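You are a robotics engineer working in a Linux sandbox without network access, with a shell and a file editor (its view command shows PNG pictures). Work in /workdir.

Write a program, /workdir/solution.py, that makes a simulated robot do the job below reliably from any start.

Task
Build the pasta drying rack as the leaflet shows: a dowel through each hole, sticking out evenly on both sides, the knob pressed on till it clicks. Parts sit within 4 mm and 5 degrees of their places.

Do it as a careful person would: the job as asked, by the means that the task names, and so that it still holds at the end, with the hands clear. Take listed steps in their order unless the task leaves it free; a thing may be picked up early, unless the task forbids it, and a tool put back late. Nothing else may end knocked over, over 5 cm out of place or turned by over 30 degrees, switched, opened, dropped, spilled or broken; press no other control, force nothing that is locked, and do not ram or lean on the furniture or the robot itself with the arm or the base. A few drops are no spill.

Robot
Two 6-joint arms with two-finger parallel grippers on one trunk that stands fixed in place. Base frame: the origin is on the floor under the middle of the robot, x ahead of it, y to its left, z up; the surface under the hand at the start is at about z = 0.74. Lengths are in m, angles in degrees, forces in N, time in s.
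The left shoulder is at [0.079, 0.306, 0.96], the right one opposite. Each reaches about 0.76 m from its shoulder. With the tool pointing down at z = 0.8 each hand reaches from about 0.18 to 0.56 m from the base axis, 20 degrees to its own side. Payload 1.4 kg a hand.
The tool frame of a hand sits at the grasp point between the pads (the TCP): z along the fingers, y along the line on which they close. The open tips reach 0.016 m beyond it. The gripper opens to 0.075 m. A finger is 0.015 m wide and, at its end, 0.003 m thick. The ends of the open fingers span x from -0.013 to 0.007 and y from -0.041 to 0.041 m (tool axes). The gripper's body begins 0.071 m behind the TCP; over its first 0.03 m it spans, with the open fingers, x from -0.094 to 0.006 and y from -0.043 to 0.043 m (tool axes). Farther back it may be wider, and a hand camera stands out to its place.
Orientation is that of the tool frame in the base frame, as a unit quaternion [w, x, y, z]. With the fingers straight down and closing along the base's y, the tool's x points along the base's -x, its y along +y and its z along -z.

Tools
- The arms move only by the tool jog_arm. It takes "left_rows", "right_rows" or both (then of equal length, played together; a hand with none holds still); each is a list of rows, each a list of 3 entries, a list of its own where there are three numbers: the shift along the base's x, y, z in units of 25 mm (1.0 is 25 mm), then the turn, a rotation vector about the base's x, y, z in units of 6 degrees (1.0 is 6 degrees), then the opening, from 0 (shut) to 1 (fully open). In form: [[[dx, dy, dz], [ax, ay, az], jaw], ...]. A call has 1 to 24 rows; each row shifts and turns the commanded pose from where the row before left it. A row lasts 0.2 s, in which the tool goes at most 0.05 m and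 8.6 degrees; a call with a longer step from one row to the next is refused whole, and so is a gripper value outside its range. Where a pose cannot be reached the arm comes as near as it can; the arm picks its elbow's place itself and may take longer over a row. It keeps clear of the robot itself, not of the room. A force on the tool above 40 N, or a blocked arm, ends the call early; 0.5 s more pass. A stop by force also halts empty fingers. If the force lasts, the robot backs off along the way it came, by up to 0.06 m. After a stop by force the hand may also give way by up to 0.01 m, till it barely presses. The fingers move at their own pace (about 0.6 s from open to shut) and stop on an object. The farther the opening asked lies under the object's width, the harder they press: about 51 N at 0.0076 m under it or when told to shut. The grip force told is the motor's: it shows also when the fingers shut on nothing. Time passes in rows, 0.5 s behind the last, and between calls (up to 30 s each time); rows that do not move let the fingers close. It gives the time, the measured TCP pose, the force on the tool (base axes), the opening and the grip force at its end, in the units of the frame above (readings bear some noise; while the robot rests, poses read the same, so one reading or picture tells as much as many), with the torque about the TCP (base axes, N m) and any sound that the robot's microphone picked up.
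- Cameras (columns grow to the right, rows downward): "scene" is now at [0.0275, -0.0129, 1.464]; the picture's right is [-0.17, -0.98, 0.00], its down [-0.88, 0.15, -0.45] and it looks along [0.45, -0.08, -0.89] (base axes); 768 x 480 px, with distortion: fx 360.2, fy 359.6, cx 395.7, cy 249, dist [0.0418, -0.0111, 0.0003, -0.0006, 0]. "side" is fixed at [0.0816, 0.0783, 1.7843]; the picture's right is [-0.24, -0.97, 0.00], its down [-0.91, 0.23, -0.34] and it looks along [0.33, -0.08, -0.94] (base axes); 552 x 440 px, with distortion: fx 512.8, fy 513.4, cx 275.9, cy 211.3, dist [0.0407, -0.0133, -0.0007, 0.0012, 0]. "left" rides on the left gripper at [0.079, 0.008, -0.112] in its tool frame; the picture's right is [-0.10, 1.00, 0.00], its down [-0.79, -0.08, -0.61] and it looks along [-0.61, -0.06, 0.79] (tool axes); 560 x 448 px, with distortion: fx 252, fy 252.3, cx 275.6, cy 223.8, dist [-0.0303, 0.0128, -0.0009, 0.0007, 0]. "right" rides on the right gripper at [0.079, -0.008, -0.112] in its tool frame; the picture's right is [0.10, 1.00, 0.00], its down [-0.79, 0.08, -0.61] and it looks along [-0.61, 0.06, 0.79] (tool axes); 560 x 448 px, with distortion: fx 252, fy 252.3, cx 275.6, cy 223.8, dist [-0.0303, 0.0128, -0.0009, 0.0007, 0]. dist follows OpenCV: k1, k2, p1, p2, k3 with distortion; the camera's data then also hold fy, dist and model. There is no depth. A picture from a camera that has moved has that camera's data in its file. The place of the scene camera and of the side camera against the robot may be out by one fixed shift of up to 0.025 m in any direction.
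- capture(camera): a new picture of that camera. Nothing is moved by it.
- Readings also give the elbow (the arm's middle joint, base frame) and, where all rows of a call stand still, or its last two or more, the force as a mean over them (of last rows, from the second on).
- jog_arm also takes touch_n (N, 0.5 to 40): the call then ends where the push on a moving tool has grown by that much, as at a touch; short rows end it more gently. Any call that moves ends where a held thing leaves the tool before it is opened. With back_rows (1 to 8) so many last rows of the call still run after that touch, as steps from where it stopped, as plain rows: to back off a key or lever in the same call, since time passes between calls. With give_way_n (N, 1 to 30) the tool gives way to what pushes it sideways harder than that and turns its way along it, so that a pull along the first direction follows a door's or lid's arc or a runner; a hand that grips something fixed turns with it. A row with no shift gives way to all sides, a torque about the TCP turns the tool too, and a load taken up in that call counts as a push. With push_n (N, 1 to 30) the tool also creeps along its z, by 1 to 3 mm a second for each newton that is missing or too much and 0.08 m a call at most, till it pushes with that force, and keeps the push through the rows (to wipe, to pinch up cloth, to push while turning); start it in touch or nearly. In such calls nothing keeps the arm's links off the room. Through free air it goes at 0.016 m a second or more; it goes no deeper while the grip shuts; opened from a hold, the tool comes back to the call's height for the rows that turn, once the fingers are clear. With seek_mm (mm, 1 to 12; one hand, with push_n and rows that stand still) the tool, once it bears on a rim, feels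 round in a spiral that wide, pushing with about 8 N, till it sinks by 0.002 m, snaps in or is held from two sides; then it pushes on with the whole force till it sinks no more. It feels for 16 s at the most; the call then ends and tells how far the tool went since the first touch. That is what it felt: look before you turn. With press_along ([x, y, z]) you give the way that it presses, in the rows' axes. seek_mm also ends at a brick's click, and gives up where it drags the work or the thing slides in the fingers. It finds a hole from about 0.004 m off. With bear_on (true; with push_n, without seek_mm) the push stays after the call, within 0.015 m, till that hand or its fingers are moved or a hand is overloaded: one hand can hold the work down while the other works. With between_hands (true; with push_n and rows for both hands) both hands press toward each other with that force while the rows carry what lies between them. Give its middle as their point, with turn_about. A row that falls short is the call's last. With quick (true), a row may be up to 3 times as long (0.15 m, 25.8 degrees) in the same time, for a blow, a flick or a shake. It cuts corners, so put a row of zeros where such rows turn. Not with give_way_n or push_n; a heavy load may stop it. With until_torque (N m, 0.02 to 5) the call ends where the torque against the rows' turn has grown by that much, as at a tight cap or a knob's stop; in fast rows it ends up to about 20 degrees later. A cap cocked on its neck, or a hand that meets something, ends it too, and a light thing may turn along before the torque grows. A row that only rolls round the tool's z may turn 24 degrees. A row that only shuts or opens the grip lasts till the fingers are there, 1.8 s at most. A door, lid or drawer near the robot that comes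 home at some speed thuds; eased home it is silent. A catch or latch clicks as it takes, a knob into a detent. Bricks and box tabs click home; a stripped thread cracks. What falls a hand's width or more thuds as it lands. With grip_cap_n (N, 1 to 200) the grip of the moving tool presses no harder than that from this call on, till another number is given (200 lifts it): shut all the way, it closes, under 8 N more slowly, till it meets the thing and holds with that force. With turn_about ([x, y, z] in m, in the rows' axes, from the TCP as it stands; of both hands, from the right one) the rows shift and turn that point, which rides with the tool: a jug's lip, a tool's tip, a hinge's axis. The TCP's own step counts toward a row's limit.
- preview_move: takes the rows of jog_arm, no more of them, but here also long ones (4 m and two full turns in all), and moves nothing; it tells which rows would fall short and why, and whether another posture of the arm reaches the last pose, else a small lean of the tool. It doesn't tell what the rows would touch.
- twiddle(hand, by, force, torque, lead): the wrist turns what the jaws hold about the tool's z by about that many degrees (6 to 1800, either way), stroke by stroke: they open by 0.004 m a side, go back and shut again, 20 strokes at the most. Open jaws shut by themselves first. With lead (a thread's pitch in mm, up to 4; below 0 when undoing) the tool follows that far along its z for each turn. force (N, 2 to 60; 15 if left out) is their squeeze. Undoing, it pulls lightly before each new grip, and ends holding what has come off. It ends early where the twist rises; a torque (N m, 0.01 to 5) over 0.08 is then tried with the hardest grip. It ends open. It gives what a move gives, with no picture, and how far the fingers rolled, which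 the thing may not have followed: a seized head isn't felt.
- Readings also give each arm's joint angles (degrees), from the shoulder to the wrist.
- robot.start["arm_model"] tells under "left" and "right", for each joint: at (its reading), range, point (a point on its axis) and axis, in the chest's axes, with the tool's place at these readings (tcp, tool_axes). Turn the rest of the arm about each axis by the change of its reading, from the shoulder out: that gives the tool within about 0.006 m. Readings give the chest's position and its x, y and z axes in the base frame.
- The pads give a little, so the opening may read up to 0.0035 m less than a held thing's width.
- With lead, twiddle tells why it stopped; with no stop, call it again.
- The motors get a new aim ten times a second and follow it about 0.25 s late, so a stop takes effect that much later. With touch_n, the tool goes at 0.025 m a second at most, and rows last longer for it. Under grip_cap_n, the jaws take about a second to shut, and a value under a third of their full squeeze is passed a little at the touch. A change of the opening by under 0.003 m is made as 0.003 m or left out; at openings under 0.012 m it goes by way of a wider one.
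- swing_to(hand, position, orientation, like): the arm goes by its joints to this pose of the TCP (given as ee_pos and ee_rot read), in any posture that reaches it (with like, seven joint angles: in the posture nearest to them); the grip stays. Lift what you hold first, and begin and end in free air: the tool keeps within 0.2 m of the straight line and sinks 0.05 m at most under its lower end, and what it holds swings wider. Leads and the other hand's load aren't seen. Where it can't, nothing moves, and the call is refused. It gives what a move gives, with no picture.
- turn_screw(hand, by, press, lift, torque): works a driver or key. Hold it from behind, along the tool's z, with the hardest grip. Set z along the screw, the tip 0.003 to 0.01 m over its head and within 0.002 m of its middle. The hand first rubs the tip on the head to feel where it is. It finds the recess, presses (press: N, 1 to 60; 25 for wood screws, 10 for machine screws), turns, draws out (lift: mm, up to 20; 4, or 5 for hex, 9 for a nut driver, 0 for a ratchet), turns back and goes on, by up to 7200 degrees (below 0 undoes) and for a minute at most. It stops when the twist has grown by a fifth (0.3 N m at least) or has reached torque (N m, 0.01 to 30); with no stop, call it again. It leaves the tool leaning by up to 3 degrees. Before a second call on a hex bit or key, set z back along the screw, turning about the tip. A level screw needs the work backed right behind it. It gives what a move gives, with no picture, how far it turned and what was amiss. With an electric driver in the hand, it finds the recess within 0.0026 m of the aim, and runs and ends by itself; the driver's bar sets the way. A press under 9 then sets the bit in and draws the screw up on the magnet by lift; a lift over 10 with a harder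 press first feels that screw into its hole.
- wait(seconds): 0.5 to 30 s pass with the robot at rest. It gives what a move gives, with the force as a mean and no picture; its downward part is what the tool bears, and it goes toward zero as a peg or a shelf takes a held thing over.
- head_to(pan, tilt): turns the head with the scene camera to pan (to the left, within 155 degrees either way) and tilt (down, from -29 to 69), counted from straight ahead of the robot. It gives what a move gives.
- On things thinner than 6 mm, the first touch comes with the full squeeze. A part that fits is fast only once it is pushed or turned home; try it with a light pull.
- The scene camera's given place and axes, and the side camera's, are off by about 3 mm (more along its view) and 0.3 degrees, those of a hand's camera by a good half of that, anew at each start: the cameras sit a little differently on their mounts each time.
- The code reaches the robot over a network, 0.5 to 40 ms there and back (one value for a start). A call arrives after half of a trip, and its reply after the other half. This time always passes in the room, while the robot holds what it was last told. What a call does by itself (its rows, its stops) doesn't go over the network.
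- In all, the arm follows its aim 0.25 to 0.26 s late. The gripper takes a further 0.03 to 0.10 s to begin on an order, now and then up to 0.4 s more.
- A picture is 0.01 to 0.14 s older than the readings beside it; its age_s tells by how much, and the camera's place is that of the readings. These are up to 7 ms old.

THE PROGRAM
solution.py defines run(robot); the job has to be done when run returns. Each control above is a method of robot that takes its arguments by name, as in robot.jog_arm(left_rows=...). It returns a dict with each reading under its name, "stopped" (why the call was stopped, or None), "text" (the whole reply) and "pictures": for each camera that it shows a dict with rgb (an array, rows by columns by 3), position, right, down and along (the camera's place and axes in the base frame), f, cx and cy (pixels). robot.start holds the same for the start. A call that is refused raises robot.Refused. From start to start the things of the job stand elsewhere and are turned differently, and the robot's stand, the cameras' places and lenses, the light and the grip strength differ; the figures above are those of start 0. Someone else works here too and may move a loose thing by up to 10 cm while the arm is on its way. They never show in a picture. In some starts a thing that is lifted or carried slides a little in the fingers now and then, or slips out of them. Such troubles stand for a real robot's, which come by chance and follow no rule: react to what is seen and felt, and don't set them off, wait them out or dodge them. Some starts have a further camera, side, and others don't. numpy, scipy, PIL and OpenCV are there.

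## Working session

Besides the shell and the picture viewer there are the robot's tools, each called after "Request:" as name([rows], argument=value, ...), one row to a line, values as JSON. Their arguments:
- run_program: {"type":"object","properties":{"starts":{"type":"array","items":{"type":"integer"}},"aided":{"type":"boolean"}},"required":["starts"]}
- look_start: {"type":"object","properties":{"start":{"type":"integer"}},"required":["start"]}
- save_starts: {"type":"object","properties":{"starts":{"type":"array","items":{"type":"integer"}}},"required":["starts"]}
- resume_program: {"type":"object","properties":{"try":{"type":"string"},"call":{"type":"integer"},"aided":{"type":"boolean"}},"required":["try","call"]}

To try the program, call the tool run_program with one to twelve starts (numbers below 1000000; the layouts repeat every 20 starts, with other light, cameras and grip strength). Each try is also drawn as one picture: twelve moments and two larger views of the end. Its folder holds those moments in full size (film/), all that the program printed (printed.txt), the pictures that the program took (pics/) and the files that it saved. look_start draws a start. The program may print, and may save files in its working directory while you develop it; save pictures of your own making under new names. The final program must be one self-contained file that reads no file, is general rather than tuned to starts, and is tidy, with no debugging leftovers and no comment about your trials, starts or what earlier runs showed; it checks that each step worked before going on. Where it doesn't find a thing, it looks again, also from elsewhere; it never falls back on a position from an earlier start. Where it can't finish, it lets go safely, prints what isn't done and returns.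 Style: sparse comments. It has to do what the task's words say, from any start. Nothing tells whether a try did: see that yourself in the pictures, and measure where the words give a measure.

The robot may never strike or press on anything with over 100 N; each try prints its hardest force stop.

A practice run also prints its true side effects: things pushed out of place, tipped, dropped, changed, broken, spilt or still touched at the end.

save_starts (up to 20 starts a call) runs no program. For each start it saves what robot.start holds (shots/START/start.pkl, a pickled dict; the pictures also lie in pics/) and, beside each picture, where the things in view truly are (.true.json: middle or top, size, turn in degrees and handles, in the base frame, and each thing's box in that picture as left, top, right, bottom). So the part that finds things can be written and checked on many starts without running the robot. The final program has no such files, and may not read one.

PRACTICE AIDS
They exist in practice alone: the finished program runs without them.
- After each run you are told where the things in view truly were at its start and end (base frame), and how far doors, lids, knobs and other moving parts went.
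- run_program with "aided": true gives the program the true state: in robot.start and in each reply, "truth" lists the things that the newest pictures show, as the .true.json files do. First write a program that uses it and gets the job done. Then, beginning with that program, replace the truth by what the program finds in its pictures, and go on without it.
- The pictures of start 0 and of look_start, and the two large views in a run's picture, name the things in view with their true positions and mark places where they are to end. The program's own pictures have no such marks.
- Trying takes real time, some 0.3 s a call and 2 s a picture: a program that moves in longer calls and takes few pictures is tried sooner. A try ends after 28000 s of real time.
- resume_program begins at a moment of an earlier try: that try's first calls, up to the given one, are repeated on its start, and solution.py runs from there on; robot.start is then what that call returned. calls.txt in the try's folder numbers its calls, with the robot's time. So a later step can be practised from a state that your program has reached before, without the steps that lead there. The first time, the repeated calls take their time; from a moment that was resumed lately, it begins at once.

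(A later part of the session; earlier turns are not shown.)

```bash
cd /workdir; wc -l src/*.py; cat src/d_arm.py
```

```text
  131 src/a_kin.py
  489 src/b_vision.py
   96 src/c_find.py
  333 src/d_arm.py
  242 src/e_rig.py
  616 src/f_job.py
 1907 total


# ---------------------------------------------------------------- arms

OPENING = 0.075
PARKED = rad([-50, -10, 115, 60, 90, 0])
LEVERS = np.array([0.45, 0.45, 0.4, 0.25, 0.2, 0.15])
STIFFNESS = np.array([330, 330, 450, 13, 13, 13])
FINGER = np.array([[-0.003, 0.002, 0.006, 0.009], [-0.006, 0.002, -0.008, 0.012], [-0.014, 0.004, -0.026, 0.017],
                   [-0.012, 0.010, -0.048, 0.018], [-0.04, 0.008, -0.05, 0.018], [-0.012, 0.014, -0.068, 0.02],
                   [-0.046, 0.014, -0.068, 0.02], [-0.078, 0.012, -0.068, 0.02]])
FINGERTIPS = [0, 1, len(FINGER), len(FINGER) + 1]
PALM = np.array([[x, y, -0.082, 0.022] for x in (-0.015, -0.073) for y in (-0.033, 0, 0.033)]
                + [[-0.044, 0, z, 0.034] for z in (-0.11, -0.145, -0.185)])
STALK = np.array([[x, 0, -0.125, 0.011] for x in (0.0, 0.02, 0.04, 0.06)] + [[0.085, 0, -0.12, 0.022]])
LINKS = [(4, 4, 0, 0.042), (3, 3, 0, 0.045), (2, 2, 0, 0.065), (1, 2, 0.7, 0.05),
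         (2, 3, 0.25, 0.048), (2, 3, 0.5, 0.048), (2, 3, 0.75, 0.048)]
SHOULDER = [(0, 0, 0, 0.052), (1, 1, 0, 0.05), (1, 2, 0.17, 0.045), (1, 2, 0.35, 0.045)]


class Trouble(Exception):
    pass


class Slipped(Trouble):
    pass


def travel(a, b):
    return norm((a - b) * LEVERS, axis=-1)


def hand_beads(width):
    finger = FINGER + [0, width / 2, 0, 0]
    return np.vstack([finger, finger * [1, -1, 1, 1], PALM])


def carried(T, beads):
    P = apply(T, beads[:, :3])
    return np.concatenate([P, np.broadcast_to(beads[:, 3:], P.shape[:-1] + (1,))], -1)


def strung(P, links):
    """Spheres between the joints' points."""
    return np.stack([np.insert(P[..., a, :] * (1 - s) + P[..., b, :] * s, 3, r, -1) for a, b, s, r in links], -2)


def headroom(beads):
    """Height above whatever may lie on the table."""
    return (beads[..., 2] - beads[..., 3]).min(-1) - TABLE - 0.03


class Obstacles:
    """The solids of some bodies, and spheres."""

    def __init__(self, bodies, beads=()):
        solids = [(b.world, *s) for b in bodies for s in b.shape.solids]
        back = inv([T @ shift((lo + hi) / 2) for T, lo, hi, _ in solids]).astype(np.float32)
        self.R, self.p = back[:, :3, :3].transpose(2, 1, 0).reshape(3, -1), back[:, :3, 3].T
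        self.half = np.array([(hi - lo) / 2 for _, lo, hi, _ in solids], np.float32).T
        self.radius, self.beads = np.array([s[3] for s in solids], np.float32), np.array(beads, np.float32)

    def distance(self, beads):
        P = beads[..., :3].reshape(-1, 3).astype(np.float32)
        d = abs((P @ self.R).reshape(len(P), *self.p.shape) + self.p) - self.half
        out = np.maximum(d, 0)
        d = (np.sqrt((out * out).sum(1)) + np.minimum(d.max(1), 0) - self.radius).min(1)
        if len(self.beads):
            c = self.beads[:, :3]
            apart = np.sqrt(np.maximum((P * P).sum(1)[:, None] - 2 * P @ c.T + (c * c).sum(1), 0))
            d = np.minimum(d, (apart - self.beads[:, 3]).min(1) - 0.012)
        return (d.reshape(beads.shape[:-1]) - beads[..., 3]).min(-1)


class Arm:
    def __init__(self, rig, side, reply):
        self.rig, self.side, belief = rig, side, rig.belief
        self.chain = Chain(reply['arm_model'][side], reply['chest position'])
        self.flange = belief.forget(Flange(self.chain), np.diag(rad([0.9, 0.9, 0.9, 2.0, 2.0, 2.0]) ** 2))
        self.hand = belief.forget(Body(np.eye(4), self.flange), spread(0.9, 0.2))
        self.told = None
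        self.read(reply)
        self.mount = inv(self.told) @ camera_pose(reply['pictures'][side])
        self.eye = belief.forget(Body(self.mount.copy(), self.hand), spread(1.5, 0.2))
        self.aim, self.jaw, self.balks = self.told, self.width, []

    def read(self, reply):
        w, *v = reply[self.side + '_ee_rot']
        self.width = reply[self.side + '_width']
        self.update(pose(Rotation.from_quat([*v, w]).as_matrix(), reply[self.side + '_ee_pos']))

    def update(self, told):
        """Play and sag are learnt from pictures, but hold only near where they were seen."""
        if self.told is not None:
            d = gap(told, self.told)
            way = norm(d[:3]) + 0.2 * norm(d[3:])
            keep = np.exp(-way / 0.12) * (1 - 0.05 * ramp(way, 0.0005, 0.002))
            self.hand.T = nudge(np.eye(4), keep * gap(self.hand.T, np.eye(4)))
            self.rig.belief.fade(self.hand, keep, (1 - keep ** 2) * spread(0.9, 0.2))
        self.told = told
        self.flange.q = self.chain.inverse(told)
        self.flange.step(0.0)

    @property
    def T(self):
        return self.hand.world

    @property
    def q(self):
        return self.flange.q

    @property
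    def other(self):
        return self.rig.arms[self is self.rig.arms[0]]

    @property
    def load(self):
        return next((b for b in self.rig.parts if b.parent is self.hand), None)

    def joints(self, T):
        """The joint readings at which the hand truly has this pose."""
        return self.chain.inverse(T @ inv(self.hand.T)) - self.flange.offsets

    def error(self, T):
        return gap(self.chain.forward(self.joints(T))[0], self.told)

    def beads(self, q, width=None, loaded=True):
        """Spheres that fill the arm and what it holds."""
        T, P, _ = self.chain.forward(q + self.flange.offsets)
        own = [hand_beads(self.width if width is None else width), STALK]
        own += [carried(inv(self.T) @ b.world, b.shape.beads) for b in self.rig.things if loaded and b.rides_on(self.hand)]
        return np.concatenate([carried(T @ self.hand.T, np.vstack(own)), strung(P, LINKS)], -2)

    def tuck(self, q, width):
        """The room between the hand and the robot's own body, which the robot reckons from the readings."""
        T, P, _ = self.chain.forward(q)
        hand, shoulder = carried(T, np.vstack([hand_beads(width), STALK[-1:]])), strung(P, SHOULDER)[..., None, :]
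        apart = norm(hand[..., None, :, :3] - shoulder[..., :3], axis=-1) - hand[..., None, :, 3] - shoulder[..., 3]
        return np.minimum(apart.min((-1, -2)), self.rig.trunk.distance(hand) - 0.005)

    def obstacles(self, skip=(), beads=()):
        return Obstacles([b for b in self.rig.standing + self.rig.fixtures if b not in skip and not b.rides_on(self.hand)], beads)

    def comfort(self, T, obstacles, width, loaded=False):
        """Degrees or millimetres to spare at the worst pose of each sequence; the fingertips may go close."""
        Q = self.joints(T)
        spare = self.chain.margin(Q).min(-1) - 4
        for q in self.balks:
            spare = np.minimum(spare, 1 + 250 * travel(Q, q).min(-1))
        good = spare > 0
        if good.any():
            beads = self.beads(Q[good], width, loaded)
            beads[..., FINGERTIPS, 3] -= 0.008
            room = np.minimum(obstacles.distance(beads), 2 * self.tuck(Q[good], width))
            spare[good] = np.minimum(spare[good], 1000 * room.min(-1))
        return 30 * np.tanh(spare / 30)

    def rows(self, aims):
        steps = gap(np.array(aims), np.array([self.aim, *aims[:-1]]))
        jaw = min(self.jaw / OPENING, 1.0)
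        return {self.side + '_rows': [[(d[:3] / 0.025).tolist(), (deg(d[3:]) / 6).tolist(), jaw] for d in steps]}

    def reaches(self, aims):
        with suppress(self.rig.robot.Refused):
            return 'fall short' not in self.rig.robot.preview_move(**self.rows(aims[::-(len(aims) // 24 + 1)][::-1]))['text']

    def play(self, aims, rest=2):
        """Send the arm through these commanded poses, one row each."""
        aims = list(aims) + [[self.aim, *aims][-1]] * rest
        for k in range(0, len(aims), 24):
            reply = self.rig.call('jog_arm', **self.rows(aims[k:k + 24]))
            stopped = reply['stopped'] or 'out of reach' in reply['text'] and 'out of reach'
            self.aim = self.told if stopped else aims[k:k + 24][-1]
            self.rig.feel()
            if stopped:
                self.balks.append(self.q)
                raise Trouble(f'the {self.side} arm was stopped: {stopped}')

    def shift(self, d, pace=0.02, rest=2):
        d = np.r_[d, np.zeros(6 - len(d))]
        n = int(max(norm(d[:3]) / pace, norm(d[3:]) / min(6 * pace, rad(7)))) + 1
        self.play([nudge(self.aim, d * k / n) for k in range(1, n + 1)], rest)

    def line(self, T, pace=0.012):
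        self.shift(self.error(T), pace)

    def settle(self, T, within=0.0012):
        self.line(T)
        for _ in range(3):
            d = self.error(T)
            if norm(d[:3]) > 0.009:
                raise Trouble(f'something is in the way of the {self.side} hand')
            if norm(d[:3]) > within or norm(d[3:]) > 6 * within:
                self.shift(d, rest=1)

    def twist(self, move):
        """Shift the held dowel while rolling it to and fro, which eases it through a tight hole."""
        def rolled(part, degrees):
            return shift(np.multiply.outer(part, move)) @ self.load.world @ spin(X, degrees) @ inv(self.load.T)

        angles, cycles = np.array([-16, -12, -8, 8, 12, 16]), int(norm(move) / 0.008) + 1
        obstacles = self.obstacles(beads=self.other.beads(self.other.q, loaded=False))
        free = np.r_[-4, 4, angles[self.comfort(rolled([0, 1], angles[:, None]), obstacles, self.width) > 0]]
        low, high = max(free.min(), min(-10, free.max() - 20)), min(free.max(), max(10, free.min() + 20))
        t = np.linspace(0, 1, 14 * cycles + 1)[1:]
        wave = np.interp(np.sin(2 * np.pi * cycles * t), [-1, 0, 1], [low, 0, high])
        self.play(nudge(self.aim, self.error(rolled(t, wave))))

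    def grip(self, width):
        self.jaw = width
        try:
            self.play([])
        except Slipped:
            raise
        except Trouble:
            self.play([])

    def bear(self, force, steady):
        """Add to the force on what the hand holds, by bending the soft joints, and keep it over the steady pose."""
        q = self.chain.inverse(self.aim) + force @ self.chain.jacobian(self.q)[:3] / STIFFNESS
        drift = gap(steady, self.told) * [1, 1, 0, 1, 1, 1]
        self.shift(gap(self.chain.forward(q)[0], self.aim) + 0.6 * drift, 0.004, 1)

    def route(self, goal, clearance):
        """Joint-space waypoints to the goal that keep clear of everything, or None."""
        obstacles, ends = self.obstacles(beads=self.other.beads(self.other.q, loaded=False)), np.array([self.q, goal])

        def room(Q):
            width = max(self.width, self.jaw)
            beads = self.beads(Q, width)
            return np.stack([obstacles.distance(beads), headroom(beads), self.tuck(Q, width) + 0.005], -1)

        def clear(Q):
            need = np.minimum(clearance, (at_ends - 0.002 + 0.12 * travel(Q[:, None], ends)[..., None]).min(1))
            return (room(Q) >= need).all(1)

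        def free(a, b):
            return clear(np.linspace(a, b, int(travel(a, b) / 0.012) + 2)).all()

        at_ends = room(ends)
        if at_ends[1, 0] < min(at_ends[0, 0], -0.01) or self.chain.margin(goal) < 1:
            return None
        if free(*ends):
            return [goal]
        rng, first, last = self.rig.rng, [], []
        for scatter in (0.25, 0.5):
            T = self.chain.forward(ends)[0][rng.integers(2, size=300)]
            away = rng.normal(size=(300, 3)) * 0.15 * scatter + 0.05 * Z - T[:, :3, 2] * rng.uniform(0, 0.12, (300, 1))
            vias = ends[0] + rng.uniform(size=(500, 1)) * (goal - ends[0]) + rng.normal(size=(500, 6)) * scatter
            vias = np.vstack([self.chain.inverse(shift(away) @ T), vias + rad([0, -15, -5, 0, 0, 0])])
            vias = vias[self.chain.margin(vias) > 4]
            vias = vias[clear(vias)]
            vias = vias[np.argsort(travel(vias[:, None], ends).sum(1))]
            for via in np.vstack([vias[:80], vias[80::4]]):
                a, b = free(ends[0], via), free(via, goal)
                if a and b:
                    return [via, goal]
                pairs = [(via, q) for q in last if a] + [(p, via) for p in first if b]
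                for p, q in sorted(pairs, key=lambda pair: travel(*pair))[:6]:
                    if free(p, q):
                        return [p, q, goal]
                first, last = first + [via] * int(a), last + [via] * int(b)
        return None

    def trace(self, path):
        aims, start = [], self.chain.inverse(self.aim)
        for end in path:
            n, excess = 0, 2
            while excess > 1:
                n = max(n + 1, int(n * excess))
                leg = self.chain.forward(np.linspace(start, end, n + 1))[0]
                steps = gap(leg[1:], leg[:-1])
                excess = max(norm(steps[:, :3], axis=1).max() / 0.035, norm(steps[:, 3:], axis=1).max() / rad(8))
            aims, start = aims + list(leg[1:]) + [leg[-1]], end
        return aims

    def go(self, goal):
        """Move through free air to a pose or to joint angles."""
        goal = self.joints(goal) if goal.ndim == 2 else goal
        for clearance in (0.022, 0.04, 0.011):
            path = self.route(goal, clearance)
            if path and self.reaches(aims := self.trace(path)):
                return self.play(aims)
        self.balks.append(goal)
        raise Trouble(f'there is no free way for the {self.side} arm')

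    def park(self):
        if self.load is None and travel(self.q, PARKED) > 0.03:
            self.go(PARKED)

    def back_off(self):
        """Get clear of what is near, by the straight move that leaves most room."""
        ways = unit(np.array([Z, X + 0.6 * Z, -self.T[:3, 2], Z - self.T[:3, 2]]))
        moves = ways[:, None] * np.array([0.04, 0.02])[:, None]
        T = shift(moves.reshape(-1, 1, 3) * [[0.5], [1]]) @ self.T
        obstacles = self.obstacles(beads=self.other.beads(self.other.q, loaded=False))
        ease = self.comfort(T.reshape(-1, 1, 4, 4), obstacles, self.width, True).reshape(-1, 2).sum(1)
        self.shift(moves.reshape(-1, 3)[np.argmax(ease + 3 * np.repeat(ways[:, 2], 2))])

    def viewpoints(self, points, near, far, sweep=(), count=9000):
        """Free postures in which this hand's camera sees all the points, and the camera's places in them."""
        rng, points = self.rig.rng, np.atleast_2d(points)
        toward = unit(rng.normal(size=(count, 3)) * [1, 1, 0.7] + 0.5 * unit(points[0] - self.chain.base) - 0.7 * Z)
        side = unit(np.cross(Z, toward))
        R = np.stack([np.cross(side, toward), side, toward], -1) @ turn(Z, rng.normal(size=count) * 70)
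        R = R @ turn(Y, rng.uniform(6, 50, count)) @ turn(X, rng.uniform(-25, 25, count))
        eyes = points.mean(0) - toward * rng.uniform(near, far, (count, 1))
        T = pose(R, eyes - R @ self.eye.T[:3, 3])
        Q, C = self.joints(T), apply(inv(T @ self.eye.T), points)
        keep = (self.chain.margin(Q) > 8) & (abs(C[..., :2]) < C[..., 2:] * [0.95, 0.78]).all((1, 2))
        Q, T, eyes, other = Q[keep], T[keep], eyes[keep], self.other.beads(self.other.q, loaded=False)
        keep = (sight(self.eye.T[:3, 3], apply(inv(T), points), hand_beads(OPENING)) > 0.003).all(1)
        keep &= (sight(eyes, points, other) > 0).all(1)
        Q, eyes = Q[keep], eyes[keep]
        beads = self.beads(Q, OPENING)
        keep = (self.obstacles(beads=np.vstack([other, *sweep])).distance(beads) > 0.025) & (headroom(beads) > 0.01)
        keep &= self.tuck(Q, OPENING) > 0.01
        if keep.sum() < 25 and count < 30000:
            return self.viewpoints(points, near, 1.1 * far, sweep, 4 * count)
        return Q[keep], eyes[keep]

    def visit(self, Q, score):
        """Go to the best of these postures that can be got to."""
        self.jaw = OPENING
        for k in np.argsort(-score)[:6]:
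            try:
                self.go(Q[k])
                return k
            except Slipped:
                raise
            except Trouble:
                continue
        raise Trouble(f'the {self.side} camera has no place to look from')
```

```bash
cd /workdir; cat src/f_job.py
```

```text
# ---------------------------------------------------------------- the job

HOVER, STANDOFF, EVEN = 0.05, 0.02, 0.0026
DIP = 1.6  # degrees; the loose post leans away from a push and would lock on a level dowel
DOWEL_ROLLS = np.outer([-1, 1], range(45, 91, 15)).ravel()
DOWEL_SIGHTS = [(-0.003, 0), (-0.06, 0), (-0.003, -0.03)]
SEATED = shift((FOOT_HEIGHT - TENON) * Z) @ spin(Z, [90, -90])
CAPPED = shift((POST_TOP + KNOB_RADIUS) * Z) @ spin(Z, np.arange(0, 360, 15))
FOOT_RIM = np.array([[*p[:2], z, 0] for p in FOOT.rims[0] if p[2] < 0.001 for z in (0.001, 0.017)])
Plan = namedtuple('Plan', 'comfort arm body turn grasp seat')


def threaded(k):
    """The poses of a dowel in hole k, in the post's frame."""
    along = deg(np.arctan2(*hole_axis(k)[1::-1]))
    return np.concatenate([shift(HOLES[k] * Z) @ spin(Z, along + end) @ spin(Y, DIP) @ spin(X, DOWEL_ROLLS)
                           for end in (0, 180)])


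def off_table(T):
    """The hand's pose, raised as far as needed to keep its fingertips off the table."""
    lowest = apply(T, [[-0.011, 0, 0.016], [0.005, 0, 0.016]])[..., 2].min(-1)
    return shift(np.multiply.outer(np.maximum(TABLE + 0.001 - lowest, 0), Z)) @ T


class Job(Rig):
    def __init__(self, robot):
        super().__init__(robot)
        self.homes, self.clicked, self.first = {}, False, self.arms[0]

    # Planning

    def pick_comfort(self, arm, body):
        """By turn of the body and grasp."""
        how = HANDLING[body.shape]
        T = body.world @ how.turns[:, None] @ how.grasps
        raised = off_table(T)
        ease = arm.comfort(shift(np.outer([0, HOVER / 2, HOVER], Z)) @ raised[:, :, None], arm.obstacles([body]), how.opening)
        return ease - 500 * (raised - T)[..., 2, 3]

    def plan(self, bodies, host, seats, arms=None):
        """The most comfortable way to bring one of the bodies to one of the seats, which are in the host's frame."""
        how, best = HANDLING[bodies[0].shape], (-np.inf, Plan(-99, *[None] * 5))
        strokes = shift(-np.outer(np.linspace(0, how.depth + STANDOFF, 5), how.way))
        path = (host.world @ seats if host else seats)[:, None] @ strokes
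        others = [b for b in self.things if b not in bodies and b not in (host, self.foot) and b.parent is not self.post]
        room = 1000 * Obstacles(others + self.fixtures[1:]).distance(carried(path[:, -1], bodies[0].shape.beads)) + 10
        held = [arm for arm in self.arms if arm.load in bodies]
        for arm in held or arms or self.arms:
            if held:
                bodies, grasps, ease = [arm.load], inv(arm.load.T)[None], np.full((1, 1, 1), 30.0)
            else:
                grasps, ease = how.grasps, np.array([self.pick_comfort(arm, b) for b in bodies])
            obstacles = arm.obstacles(bodies if len(bodies) == 1 else ())
            remote = np.array([[norm(b.place - self.foot.place)] for b in bodies])
            for g in np.flatnonzero(ease.max((0, 1)) > 0):
                T = path @ grasps[g]
                fit = np.minimum(room, arm.comfort(np.concatenate([T, T[:, :1] @ shift(-0.04 * Z)], 1), obstacles, how.opening))
                comfort = np.minimum(fit.max(), 2 * ease[..., g])
                score = 2 * np.minimum(comfort, 15) + 0.4 * (fit.max() + ease[..., g]) - 150 * remote - 99 * (comfort < 0)
                b, t = np.unravel_index(score.argmax(), score.shape)
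                if score.max() > best[0]:
                    best = score.max(), Plan(comfort[b, t], arm, bodies[b], how.turns[t], grasps[g], seats[fit.argmax()])
        return best[1]

    def spare_dowels(self):
        return [d for d in self.dowels if d in self.things and d.parent is not self.post]

    def footing(self, body, T):
        """The room round a body if it lay there; the knob can be moved aside."""
        loose = [b for b in self.things if b.parent is None and b not in (body, self.knob)]
        beads = FOOT_RIM if body is self.foot else body.shape.beads
        return Obstacles(loose + self.fixtures[1:] + self.rests).distance(carried(T, beads))

    def rehearse(self, spot, first, least):
        """The least comfort of building with the foot on that spot and the hands taking turns, this one first."""
        with self.belief.supposing():
            self.knob.T = shift(-Z)
            worst = 30 if spot is self.foot.T else self.plan([self.foot], None, spot @ spin(Z, [0, 180])).comfort
            self.foot.T = spot
            for k in range(-1, len(HOLES)):
                if worst > least:
                    plan = (self.plan([self.post], self.foot, SEATED) if k < 0 else
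                            self.plan(self.spare_dowels(), self.post, threaded(k), [first.other if k % 2 else first]))
                    worst = min(worst, plan.comfort)
                    if plan.body:
                        plan.body.parent, plan.body.T = self.post if k >= 0 else self.foot, plan.seat
        return worst

    def knob_comfort(self, spot, place):
        """How well the knob could be fetched from this place with the finished rack a little nearer than that spot."""
        with self.belief.supposing():
            self.foot.T, self.knob.T = shift(0.012 * unit((place - spot)[:3, 3] * [1, 1, 0])) @ spot, place
            self.post.parent, self.post.T = self.foot, SEATED[0]
            for k, dowel in enumerate(self.dowels):
                dowel.parent, dowel.T = self.post, threaded(k)[0]
            room = 1000 * Obstacles([Body(spot, None, FOOT)]).distance(carried(place, KNOB.beads))
            return min(room, self.plan([self.knob], self.post, CAPPED).comfort) if room > 6 else -99

    def choose_spot(self):
        """Where the foot should stand, with room for the dowels' tails, and the hand for the first dowel."""
        (near, right), (far, left) = self.area
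        spots = [self.foot.T]
        for yaw in (45, 135):
            for x in np.arange(max(near + 0.085, 0.27), far, 0.01):
                row = pose(turn(Z, yaw), [[x, y, TABLE] for y in np.arange(right, left, 0.004)])
                room = self.footing(self.foot, row)
                if room.max() > 0.009:
                    spots.append(row[np.argmax(np.minimum(room, 0.03) - 0.1 * abs(row[:, 1, 3] - (left + right) / 2))])
        best = -np.inf, self.foot.T, self.arms[0]
        for spot in spots:
            bonus = 4 * (spot is self.foot.T) + 4 * (self.knob_comfort(spot, self.knob.T) > 5) - 20 * abs(spot[0, 3] - 0.4)
            for first in self.arms:
                least, most = best[0] - bonus, 18 if spot is self.foot.T else min(18, 9 + 400 * self.footing(self.foot, spot))
                comfort = min(self.rehearse(spot, first, least), most) if least < most else least
                if comfort > least:
                    best = comfort + bonus, spot, first
        return best[1:]

    # Moving parts

    def require(self, bodies):
        for body in bodies:
            if body not in self.things:
                raise Trouble(f'the {HANDLING[body.shape].name} cannot be found')

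    def confirm(self, arms, bodies):
        self.require(bodies)
        astray = self.observe([self.picture(arm) for arm in arms], bodies)
        for body in astray:
            if body.parent is None:
                self.lose(body)
        if astray:
            raise Trouble(f'the {HANDLING[astray[0].shape].name} is not where it was')

    def inspect(self, arm, body, at):
        """Look at a body from two sides."""
        Q, eyes = arm.viewpoints(at, 0.18, 0.28)
        sides, last = unit(eyes - at), unit(arm.eye.place - at)
        for _ in range(2):
            last = sides[arm.visit(Q, np.minimum(norm(sides - last, axis=1), 1) + 0.5 * sides[:, 2] - travel(Q, arm.q))]
            self.confirm([arm], [body])

    def grasp(self, arm, body, where, away):
        """Close the hand on a body, coming in against this direction; where() gives the hand's pose."""
        how = HANDLING[body.shape]
        arm.other.park()
        if self.belief.doubt(body, None, where()[:3, 3]) > 0.004:
            self.inspect(arm, body, body.place)
        arm.jaw = how.opening
        arm.go(shift(HOVER * away) @ where())
        if body.parent is None:
            self.unsettle(body, 1.5)
        self.confirm([arm], [body])
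        arm.settle(shift(0.6 * HOVER * away) @ where(), 0.002)
        self.confirm([arm], [body])
        try:
            arm.settle(where())
            arm.grip(0)
            if not -0.005 < arm.width - how.width < 0.003:
                raise Trouble(f'the {arm.side} hand missed the {how.name}')
        except Trouble:
            arm.grip(how.opening)
            arm.shift(HOVER * away)
            if body.parent is None:
                self.lose(body)
            raise
        self.homes.setdefault(body, body.T)
        self.untouched.discard(body)
        self.belief.attach(body, arm.hand)
        self.slacken(body, 1, 0.7)

    def pick(self, plan):
        plan.body.T = plan.body.T @ plan.turn
        self.homes.pop(plan.body, None)
        self.grasp(plan.arm, plan.body, lambda: off_table(plan.body.world @ plan.grasp), Z)
        plan.arm.shift(0.02 * Z, 0.01, 0)
        plan.arm.back_off()
        self.unsettle(plan.body)
        self.observe([self.picture(plan.arm), self.picture()], [plan.body])

    def put_down(self, arm, place):
        body, how = arm.load, HANDLING[arm.load.shape]
        arm.go(shift(HOVER * Z) @ place @ inv(body.T))
        self.unsettle(body)
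        self.observe([self.picture(arm), self.picture()], [body])
        arm.settle(shift(0.015 * Z) @ place @ inv(body.T), 0.002)
        arm.line(shift(-0.002 * Z) @ place @ inv(body.T), 0.005)
        body.parent, body.T = None, place
        self.belief.forget(body, spread([3, 3, 0.5], [0.1, 0.1, 2]))
        arm.grip(how.opening)
        arm.shift(HOVER * Z)
        self.confirm([arm], [body])

    def set_aside(self, arm):
        """Put what the hand holds back where it lay, or else on a free place near there."""
        body, home = arm.load, self.homes[arm.load]
        low = shift((TABLE + DOWEL_RADIUS - home[2, 3]) * Z * (body.shape is DOWEL)) @ home
        places = nudge(low, self.rng.normal(size=(2000, 6)) * [0.1, 0.1, 0, 0, 0, 0.6])
        places = np.concatenate([home[None], places[self.footing(body, places) > 0.012]])
        T, obstacles, width = places[:, None] @ inv(body.T), arm.obstacles(), HANDLING[body.shape].opening
        ease = np.minimum(arm.comfort(T, obstacles, width), arm.comfort(shift(HOVER * Z) @ T, obstacles, width, True))
        if ease.max() < 0:
            raise Trouble(f'there is no place to put the {HANDLING[body.shape].name} down')
        self.put_down(arm, places[np.argmax(np.minimum(ease, 10) - 20 * norm(gap(places, home)[:, :3], axis=1))])

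    def empty_hands(self, but=()):
        for arm in self.arms:
            if arm.load and arm.load not in but:
                self.set_aside(arm)

    def fetch(self, bodies, host, seats, rather=None):
        """Get one of the bodies into a hand so that it can reach a seat."""
        if not bodies:
            raise Trouble('no dowel can be found')
        self.require(bodies)
        self.empty_hands(bodies)
        for _ in range(4):
            plan, held = self.plan(bodies, host, seats, rather and [rather]), [arm for arm in self.arms if arm.load in bodies]
            if plan.comfort < 3:
                plan = self.plan(bodies, host, seats)
            if held and plan.comfort > 0:
                return plan
            if held:
                self.set_aside(held[0])
            elif plan.comfort > 0:
                self.pick(plan)
        raise Trouble(f'the {HANDLING[bodies[0].shape].name} cannot be brought to its place')

    def release(self, arm, host):
        body = arm.load
        self.belief.attach(body, host)
        arm.grip(HANDLING[body.shape].opening)
        arm.shift(-0.04 * arm.T[:3, 2], 0.012)
        self.jostle()

    def watch(self, arm, points, way, poses):
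        """Bring the other hand's camera to two places, at right angles round the way in and clear of these poses."""
        eye = arm.other
        Q, places = eye.viewpoints(points, 0.15, 0.32, arm.beads(arm.joints(poses), HANDLING[arm.load.shape].opening))
        sides = unit(places - points[0])
        across = unit(np.cross(sides, way))
        worth = -3 * norm(places - points[0], axis=1) - 2 * (sides @ way + 0.2) ** 2
        for body in self.things:
            if body is not arm.load:
                at, ends = apply(inv(body.world), points[0]), apply(inv(body.world), places)
                worth -= 3 * body.shape.hides(at, ends, 0.004 * (body.shape is DOWEL))
                if body.shape is arm.load.shape:
                    worth -= 0.5 * body.shape.hides(at, 2 * at - ends, 0.007)
        angle = norm(np.cross(across[:, None], across), axis=2)
        k = eye.visit(Q, worth + (worth + 1.5 * angle).max(1, initial=-9) + 0.2 * sides[:, 2] - 0.1 * travel(Q, eye.q))
        yield
        eye.visit(Q, worth + 1.5 * angle[k] - 0.1 * travel(Q, eye.q))
        yield

    def enter(self, plan, host, sights):
        """Line the held body up with its seat and start it in; sights are points to keep in view, from the mouth."""
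        arm, body, how = plan.arm, plan.body, HANDLING[plan.body.shape]
        cameras = [arm.other, arm] if body.shape is KNOB else [arm.other]
        bodies = [body, host] + [self.foot] * (host is self.post)

        def goal(short):
            return host.world @ plan.seat @ shift(-np.multiply.outer(how.depth + short, how.way))

        def miss(short):
            return apply(goal(short), how.tip) - apply(body.world, how.tip)

        def mouth_as_seen():
            return apply(inv(arm.other.eye.world) @ goal(0), how.tip)

        def approach():
            """Bring the tip to the mouth; False if it touched the host on the way."""
            start = mouth_as_seen()
            for _ in range(7):
                arm.shift(miss(0.0025), 0.004)
                self.confirm(cameras, bodies)
                if norm(mouth_as_seen() - start) > 0.0025:
                    return False
                if norm(np.cross(miss(0.0025), way)) < 0.0008 and norm(miss(0.0025)) < 0.002:
                    break
            return True

        def line_up():
            poses = goal(np.linspace(-how.depth, STANDOFF, 5)) @ inv(body.T)
            poses = np.concatenate([poses, poses[:1] @ shift(-0.04 * Z)])
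            self.unsettle(body)
            self.jostle()
            self.observe([self.picture(arm), self.picture()], bodies)
            self.unsettle(body, 0.7)
            for _ in self.watch(arm, apply(goal(0), how.tip) + np.array([way * a + Z * b for a, b in sights]), way, poses):
                self.confirm(cameras, bodies)
                for _ in range(2):
                    if norm(gap(goal(0), body.world)[3:]) > rad(0.7) or norm(miss(0.01)) > 0.004:
                        arm.line(goal(0.01) @ inv(body.T))
                        self.slacken(body, 0.2, 0.15)
                        self.confirm(cameras, bodies)

        def stir_in():
            t, side = np.arange(1, 21)[:, None], unit(np.cross(way, X + Z))
            stir = np.cos(1.25 * t) * side + np.sin(1.25 * t) * np.cross(way, side)
            arm.play(shift(0.00045 * t * way + 0.0005 * np.minimum(np.minimum(t, 20 - t), 3) * stir) @ arm.aim, 0)
            arm.shift(min(0.011, how.depth / 2) * way, 0.002)
            self.jostle()
            self.slacken(body, 0.2, 0.2)
            self.confirm(cameras, bodies)
            return -miss(0) @ way > min(0.008, how.depth / 2)

        arm.other.park()
        arm.go(goal(STANDOFF) @ inv(body.T))
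        for _ in range(3):
            way, start, entered = goal(0)[:3, :3] @ how.way, arm.T, False
            try:
                line_up()
                entered = approach() and stir_in()
            finally:
                if arm.load and not entered:
                    back = min(gap(start, arm.T)[:3] @ way, -0.005) * way
                    arm.twist(back) if body.shape is DOWEL else arm.shift(back, 0.006)
            if entered:
                return
        raise Trouble(f'the {how.name} would not go in')

    # The steps

    def get_ready(self):
        for arm in self.arms:
            arm.park()
        self.call('head_to', pan=-5, tilt=58)
        self.call('wait', seconds=0.5)

    def move(self, body, place):
        plan = self.fetch([body], None, place @ HANDLING[body.shape].turns)
        self.put_down(plan.arm, plan.seat)

    def knob_place(self, spot):
        """A free place near the knob, if possible one from which it can be fetched when the rack stands on that spot."""
        (near, right), (far, left) = self.area
        places = shift([[x, y, TABLE + KNOB_RADIUS] for x in np.arange(max(near + 0.01, 0.19), far, 0.015)
                        for y in np.arange(right, left, 0.015)])
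        room = np.minimum(self.footing(self.knob, places), Obstacles([Body(spot, None, FOOT)]).distance(carried(places, KNOB.beads)))
        places, best = places[room > 0.018], (0, None)
        for place in places[np.argsort(norm(places[:, :3, 3] - self.knob.place, axis=1))]:
            later = min(max(self.knob_comfort(spot, place), 1), 12)
            if later > best[0]:
                now = self.plan([self.knob], None, place @ HANDLING[KNOB].turns).comfort
                best = (min(later, now), place) if min(later, now) > best[0] else best
            if best[0] == 12:
                break
        return best[1]

    def draw_post_near(self):
        """From far out the post can't be taken at an angle that lets the wrist stand it upright."""
        self.empty_hands()
        grasp = self.post.world @ HANDLING[POST].grasps.reshape(4, 4, -1, 4, 4)[:, 1, 2]
        grasp = grasp[grasp[:, 2, 2].argmin()]
        places = self.post.T @ shift(-np.outer([0.06, 0.045, 0.03], Z))
        places = places[self.footing(self.post, places) > 0]
        if len(places) and max(arm.chain.margin(arm.joints(grasp)) for arm in self.arms) < 0:
            self.move(self.post, places[0])

    def place_foot(self):
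        self.empty_hands()
        spot, self.first = self.choose_spot()
        if spot is self.foot.T:
            return
        if Obstacles([Body(spot, None, FOOT)]).distance(carried(self.knob.T, KNOB.beads)) < 0.012:
            place = self.knob_place(spot)
            if place is None:
                raise Trouble('there is no room for the knob')
            self.move(self.knob, place)
        self.move(self.foot, spot)
        if norm(self.foot.place - spot[:3, 3]) > 0.01 or abs(self.foot.T[:3, 0] @ spot[:3, 1]) > 0.1:
            raise Trouble('the foot came to stand off its spot')

    def clear_knob(self):
        """Move the knob if the finished rack would bar the way to it."""
        now = self.knob_comfort(self.foot.T, self.knob.T) if self.knob.parent is None else 30
        if now < 3:
            self.empty_hands()
            place = self.knob_place(self.foot.T)
            if place is not None and self.knob_comfort(self.foot.T, place) > max(now + 3, 0):
                self.move(self.knob, place)

    def set_post(self):
        if self.post.parent is self.foot:
            return
        plan = self.fetch([self.post], self.foot, SEATED)
        arm, bodies = plan.arm, [self.post, self.foot]
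        self.enter(plan, self.foot, [(-0.003, 0), (0, 0.07)])
        for _ in range(4):
            arm.shift(-0.008 * Z, 0.003)
            self.jostle()
            self.slacken(self.post, 0.5, 0.3)
            self.confirm([arm.other], bodies)
            if gap(self.post.world, self.foot.world @ plan.seat)[2] < 0.0015:
                break
        else:
            arm.shift(0.06 * Z, 0.008)
            raise Trouble('the post sticks in the foot')
        arm.shift(gap(arm.told, arm.aim)[2] * Z)
        self.release(arm, self.foot)
        self.post.T = plan.seat
        self.belief.forget(self.post, spread([0.5, 0.5, 0.3], 1))
        self.confirm([arm.other], bodies)

    def offset(self, k):
        """The move that would leave the dowel in hole k sticking out evenly."""
        axis = self.post.world[:3, :3] @ hole_axis(k)
        return axis * ((apply(self.post.world, HOLES[k] * Z) - self.holes[k].place) @ axis)

    def steer(self, arm, k, way, short, dip):
        """The hand's move that brings the dowel this near the middle of the upright post, on a dipping line."""
        T, centre = arm.load.world, apply(self.foot.world, self.post.T[:3, 3] + HOLES[k] * Z)
        way = unit(way - rad(dip) * Z)
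        R = rot(np.cross(T[:3, 0], way) * np.sign(T[:3, 0] @ way)) @ T[:3, :3]
        lean = (apply(self.post.world, HOLES[k] * Z) - centre) @ way if dip else 0
        return arm.error(pose(R, centre + way * (lean - short)) @ inv(arm.load.T))

    def slide(self, arm, k):
        """Move the held dowel to the middle, watching whether it runs through the post or takes the rack along."""
        dowel, last, lag, tight = self.holes[k], 0 * X, 0, False
        bodies = [dowel, self.post, self.foot]

        def allow(step):
            self.jostle()
            self.belief.loosen(self.foot, spread([200 * step, 0, 0], 0, np.c_[way, np.cross(Z, way), Z]))
            self.slacken(dowel, 0.3, 0.15)
            self.belief.pin(dowel, self.post, apply(self.post.world, HOLES[k] * Z), 0.0005)

        for _ in range(20):
            before = self.offset(k)
            way, step = unit(before * [1, 1, 0]), min(norm(before), 0.02)
            if norm(before) < (0.001 if before @ last > 0 else 0.0017):
                return arm.shift(self.steer(arm, k, way, 0, 0), 0.002)
            if way @ last <= 0:
                arm.shift(self.steer(arm, k, way, norm(before), DIP), 0.004, 0)
                lag = 0
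            move, last = self.steer(arm, k, way, norm(before) - step, DIP)[:3], way
            arm.twist(move) if tight else arm.shift(move, 0.005)
            allow(step)
            astray = self.observe([self.picture(arm.other)], bodies)
            lag += step - (before - self.offset(k)) @ way
            if astray or lag > 0.011:
                arm.twist(0 * X)
                allow(step)
                self.confirm([arm.other], bodies)
                if tight and norm(self.offset(k) - before) < 0.1 * step:
                    break
                tight, last = True, 0 * X
        raise Trouble(f'dowel {k + 1} sticks in its hole')

    def regrip(self, k):
        """Take hold of the dowel in hole k near its longer end, with the other hand's camera watching."""
        dowel, how, d = self.holes[k], HANDLING[DOWEL], self.offset(k)
        if dowel.world[:3, 0] @ d < 0:
            dowel.T = dowel.T @ spin(Z, 180)
        grasps = (spin(X, np.arange(0, 360, 15))[:, None] @ how.grasps).reshape(-1, 4, 4)
        T = shift(np.outer([0, 0.5, 1], d)) @ (dowel.world @ grasps)[:, None]
        T = np.concatenate([T, T[:, ::2] @ shift(-HOVER * Z)], 1)
        comfort = np.array([arm.comfort(T, arm.obstacles([dowel]), how.opening) for arm in self.arms])
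        a, g = np.unravel_index((comfort + 3 * T[:, 0, 2, 2] ** 2).argmax(), comfort.shape)
        if comfort[a, g] < 0:
            raise Trouble(f'dowel {k + 1} cannot be reached')
        self.grasp(self.arms[a], dowel, lambda: dowel.world @ grasps[g], -T[g, 0, :3, 2])
        return self.arms[a], T[g]

    def measure(self, cameras, dowels):
        """Look where these threaded dowels lie in their holes."""
        for dowel in dowels:
            self.unsettle(dowel)
        self.confirm(cameras, [self.foot] + self.rack)

    def measure_row(self, row):
        """Look squarely at the dowels of one direction, from two places."""
        axis, middle = self.post.world[:3, :3] @ hole_axis(row), apply(self.post.world, HOLES[row::2].mean() * Z)
        points = middle + np.array([a * axis + b * Z for a, b in ((0, 0), (-0.145, 0.07), (0.145, 0.07), (-0.145, -0.07), (0.145, -0.07))])
        self.empty_hands()
        for arm in self.arms:
            arm.other.park()
            Q, eyes = arm.viewpoints(points, 0.25, 0.36)
            sides = unit(eyes - middle)
            arm.visit(Q, -2 * abs(sides @ axis) - abs(sides[:, 2] - 0.4) - 2 * norm(eyes - middle, axis=1))
            self.jostle()
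            self.measure([arm], [d for d in self.holes[row::2] if d])

    def centre(self, k, arm, poses=None):
        """Slide the held dowel to the middle of hole k and let go; with poses, first bring up a camera clear of them."""
        dowel, way = self.holes[k], unit(self.offset(k))
        try:
            if poses is not None:
                mouth = apply(self.post.world, HOLES[k] * Z) - POST_HALF * way
                next(self.watch(arm, mouth + [way * a + Z * b for a, b in DOWEL_SIGHTS[::2]], way, poses))
                self.confirm([arm.other], [dowel, self.post, self.foot])
            self.slide(arm, k)
        finally:
            inside = norm((dowel.place - self.post.place) @ way) < DOWEL_HALF - 0.005
            if inside and arm.load:
                self.release(arm, self.post)
            elif inside:
                self.missing.remove(dowel)
                self.holes[k], dowel.parent, dowel.T = dowel, self.post, inv(self.post.world) @ dowel.world
                self.belief.forget(dowel, spread([12, 1, 1], 1, dowel.T[:3, :3]))
            elif arm.load:
                self.holes[k] = None
                arm.twist(-0.04 * way)
        self.measure([arm.other, None], [dowel])

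    def thread(self, k, within):
        if self.holes[k] is None:
            self.clear_knob()
            plan = self.fetch(self.spare_dowels(), self.post, threaded(k), self.first.other if k % 2 else self.first)
            self.enter(plan, self.post, DOWEL_SIGHTS)
            self.holes[k] = plan.body
            self.centre(k, plan.arm)
        for _ in range(3):
            if norm(self.offset(k)) > within:
                self.measure_row(k % 2)
            if norm(self.offset(k)) <= within:
                return
            self.centre(k, *self.regrip(k))
        raise Trouble(f'dowel {k + 1} is not in the middle')

    def uneven(self):
        return [k for k, dowel in enumerate(self.holes) if dowel is None or norm(self.offset(k)) > EVEN]

    def even_out(self):
        """Measure all dowels and set right those that have shifted."""
        for _ in range(4):
            self.measure_row(0)
            self.measure_row(1)
            if not self.uneven():
                return
            for k in self.uneven():
                self.thread(k, 0.8 * EVEN)
        raise Trouble('the dowels keep shifting')

    def press_knob(self):
        if self.clicked:
            return
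        plan = self.fetch([self.knob], self.post, CAPPED)
        arm, self.sounds = plan.arm, []
        self.enter(plan, self.post, [(0.007, 0), (0.05, 0)])
        steady = arm.told
        try:
            for _ in range(14):
                if any(word in ''.join(self.sounds) for word in ('snap', 'click')):
                    self.clicked = True
                    break
                arm.bear(-3 * Z, steady)
        finally:
            arm.shift(gap(arm.told, arm.aim), 0.008)
            if arm.load and not self.clicked:
                arm.shift(0.03 * Z, 0.006)
        if not self.clicked:
            raise Trouble('the knob did not click')
        self.release(arm, self.post)

    def attempt(self, step, *arguments):
        for tries_left in range(4, -1, -1):
            try:
                return step(*arguments)
            except Trouble:
                if not tries_left:
                    raise
            self.recover()

    def recover(self):
        for _ in range(3):
            with suppress(Trouble):
                self.call('wait', seconds=1.5)
                with suppress(Slipped):
                    self.feel()
                for arm in self.arms:
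                    try:
                        arm.park()
                    except Trouble:
                        arm.back_off()
                self.survey()
            if self.foot in self.things and self.post in self.things:
                break
        self.require([self.foot, self.post])

    def build(self):
        self.attempt(self.get_ready)
        self.attempt(self.survey)
        self.attempt(self.calibrate)
        self.attempt(self.furnish)
        self.attempt(self.draw_post_near)
        self.attempt(self.place_foot)
        self.attempt(self.set_post)
        for k in range(len(HOLES)):
            self.attempt(self.thread, k, 2 * EVEN)
        self.attempt(self.even_out)
        self.attempt(self.press_knob)
        self.attempt(self.even_out)
        self.attempt(self.get_ready)

    def give_up(self, trouble):
        for step in (self.empty_hands, self.empty_hands, self.get_ready):
            with suppress(Trouble):
                step()
        undone = ['the post is not in the foot'] * (self.post.parent is not self.foot)
        undone += [f'dowel {k + 1} is uneven' if self.holes[k] else f'hole {k + 1} has no dowel' for k in self.uneven()]
        undone += ['the knob is not on'] * (self.knob.parent is not self.post)
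        undone += [f'the {arm.side} hand found no safe place to let go' for arm in self.arms if arm.load]
        print(f'Stopped because {trouble}. Not done: {"; ".join(undone) or "the last check"}.')


def run(robot):
    job = Job(robot)
    try:
        job.build()
    except Trouble as trouble:
        job.give_up(trouble)
```

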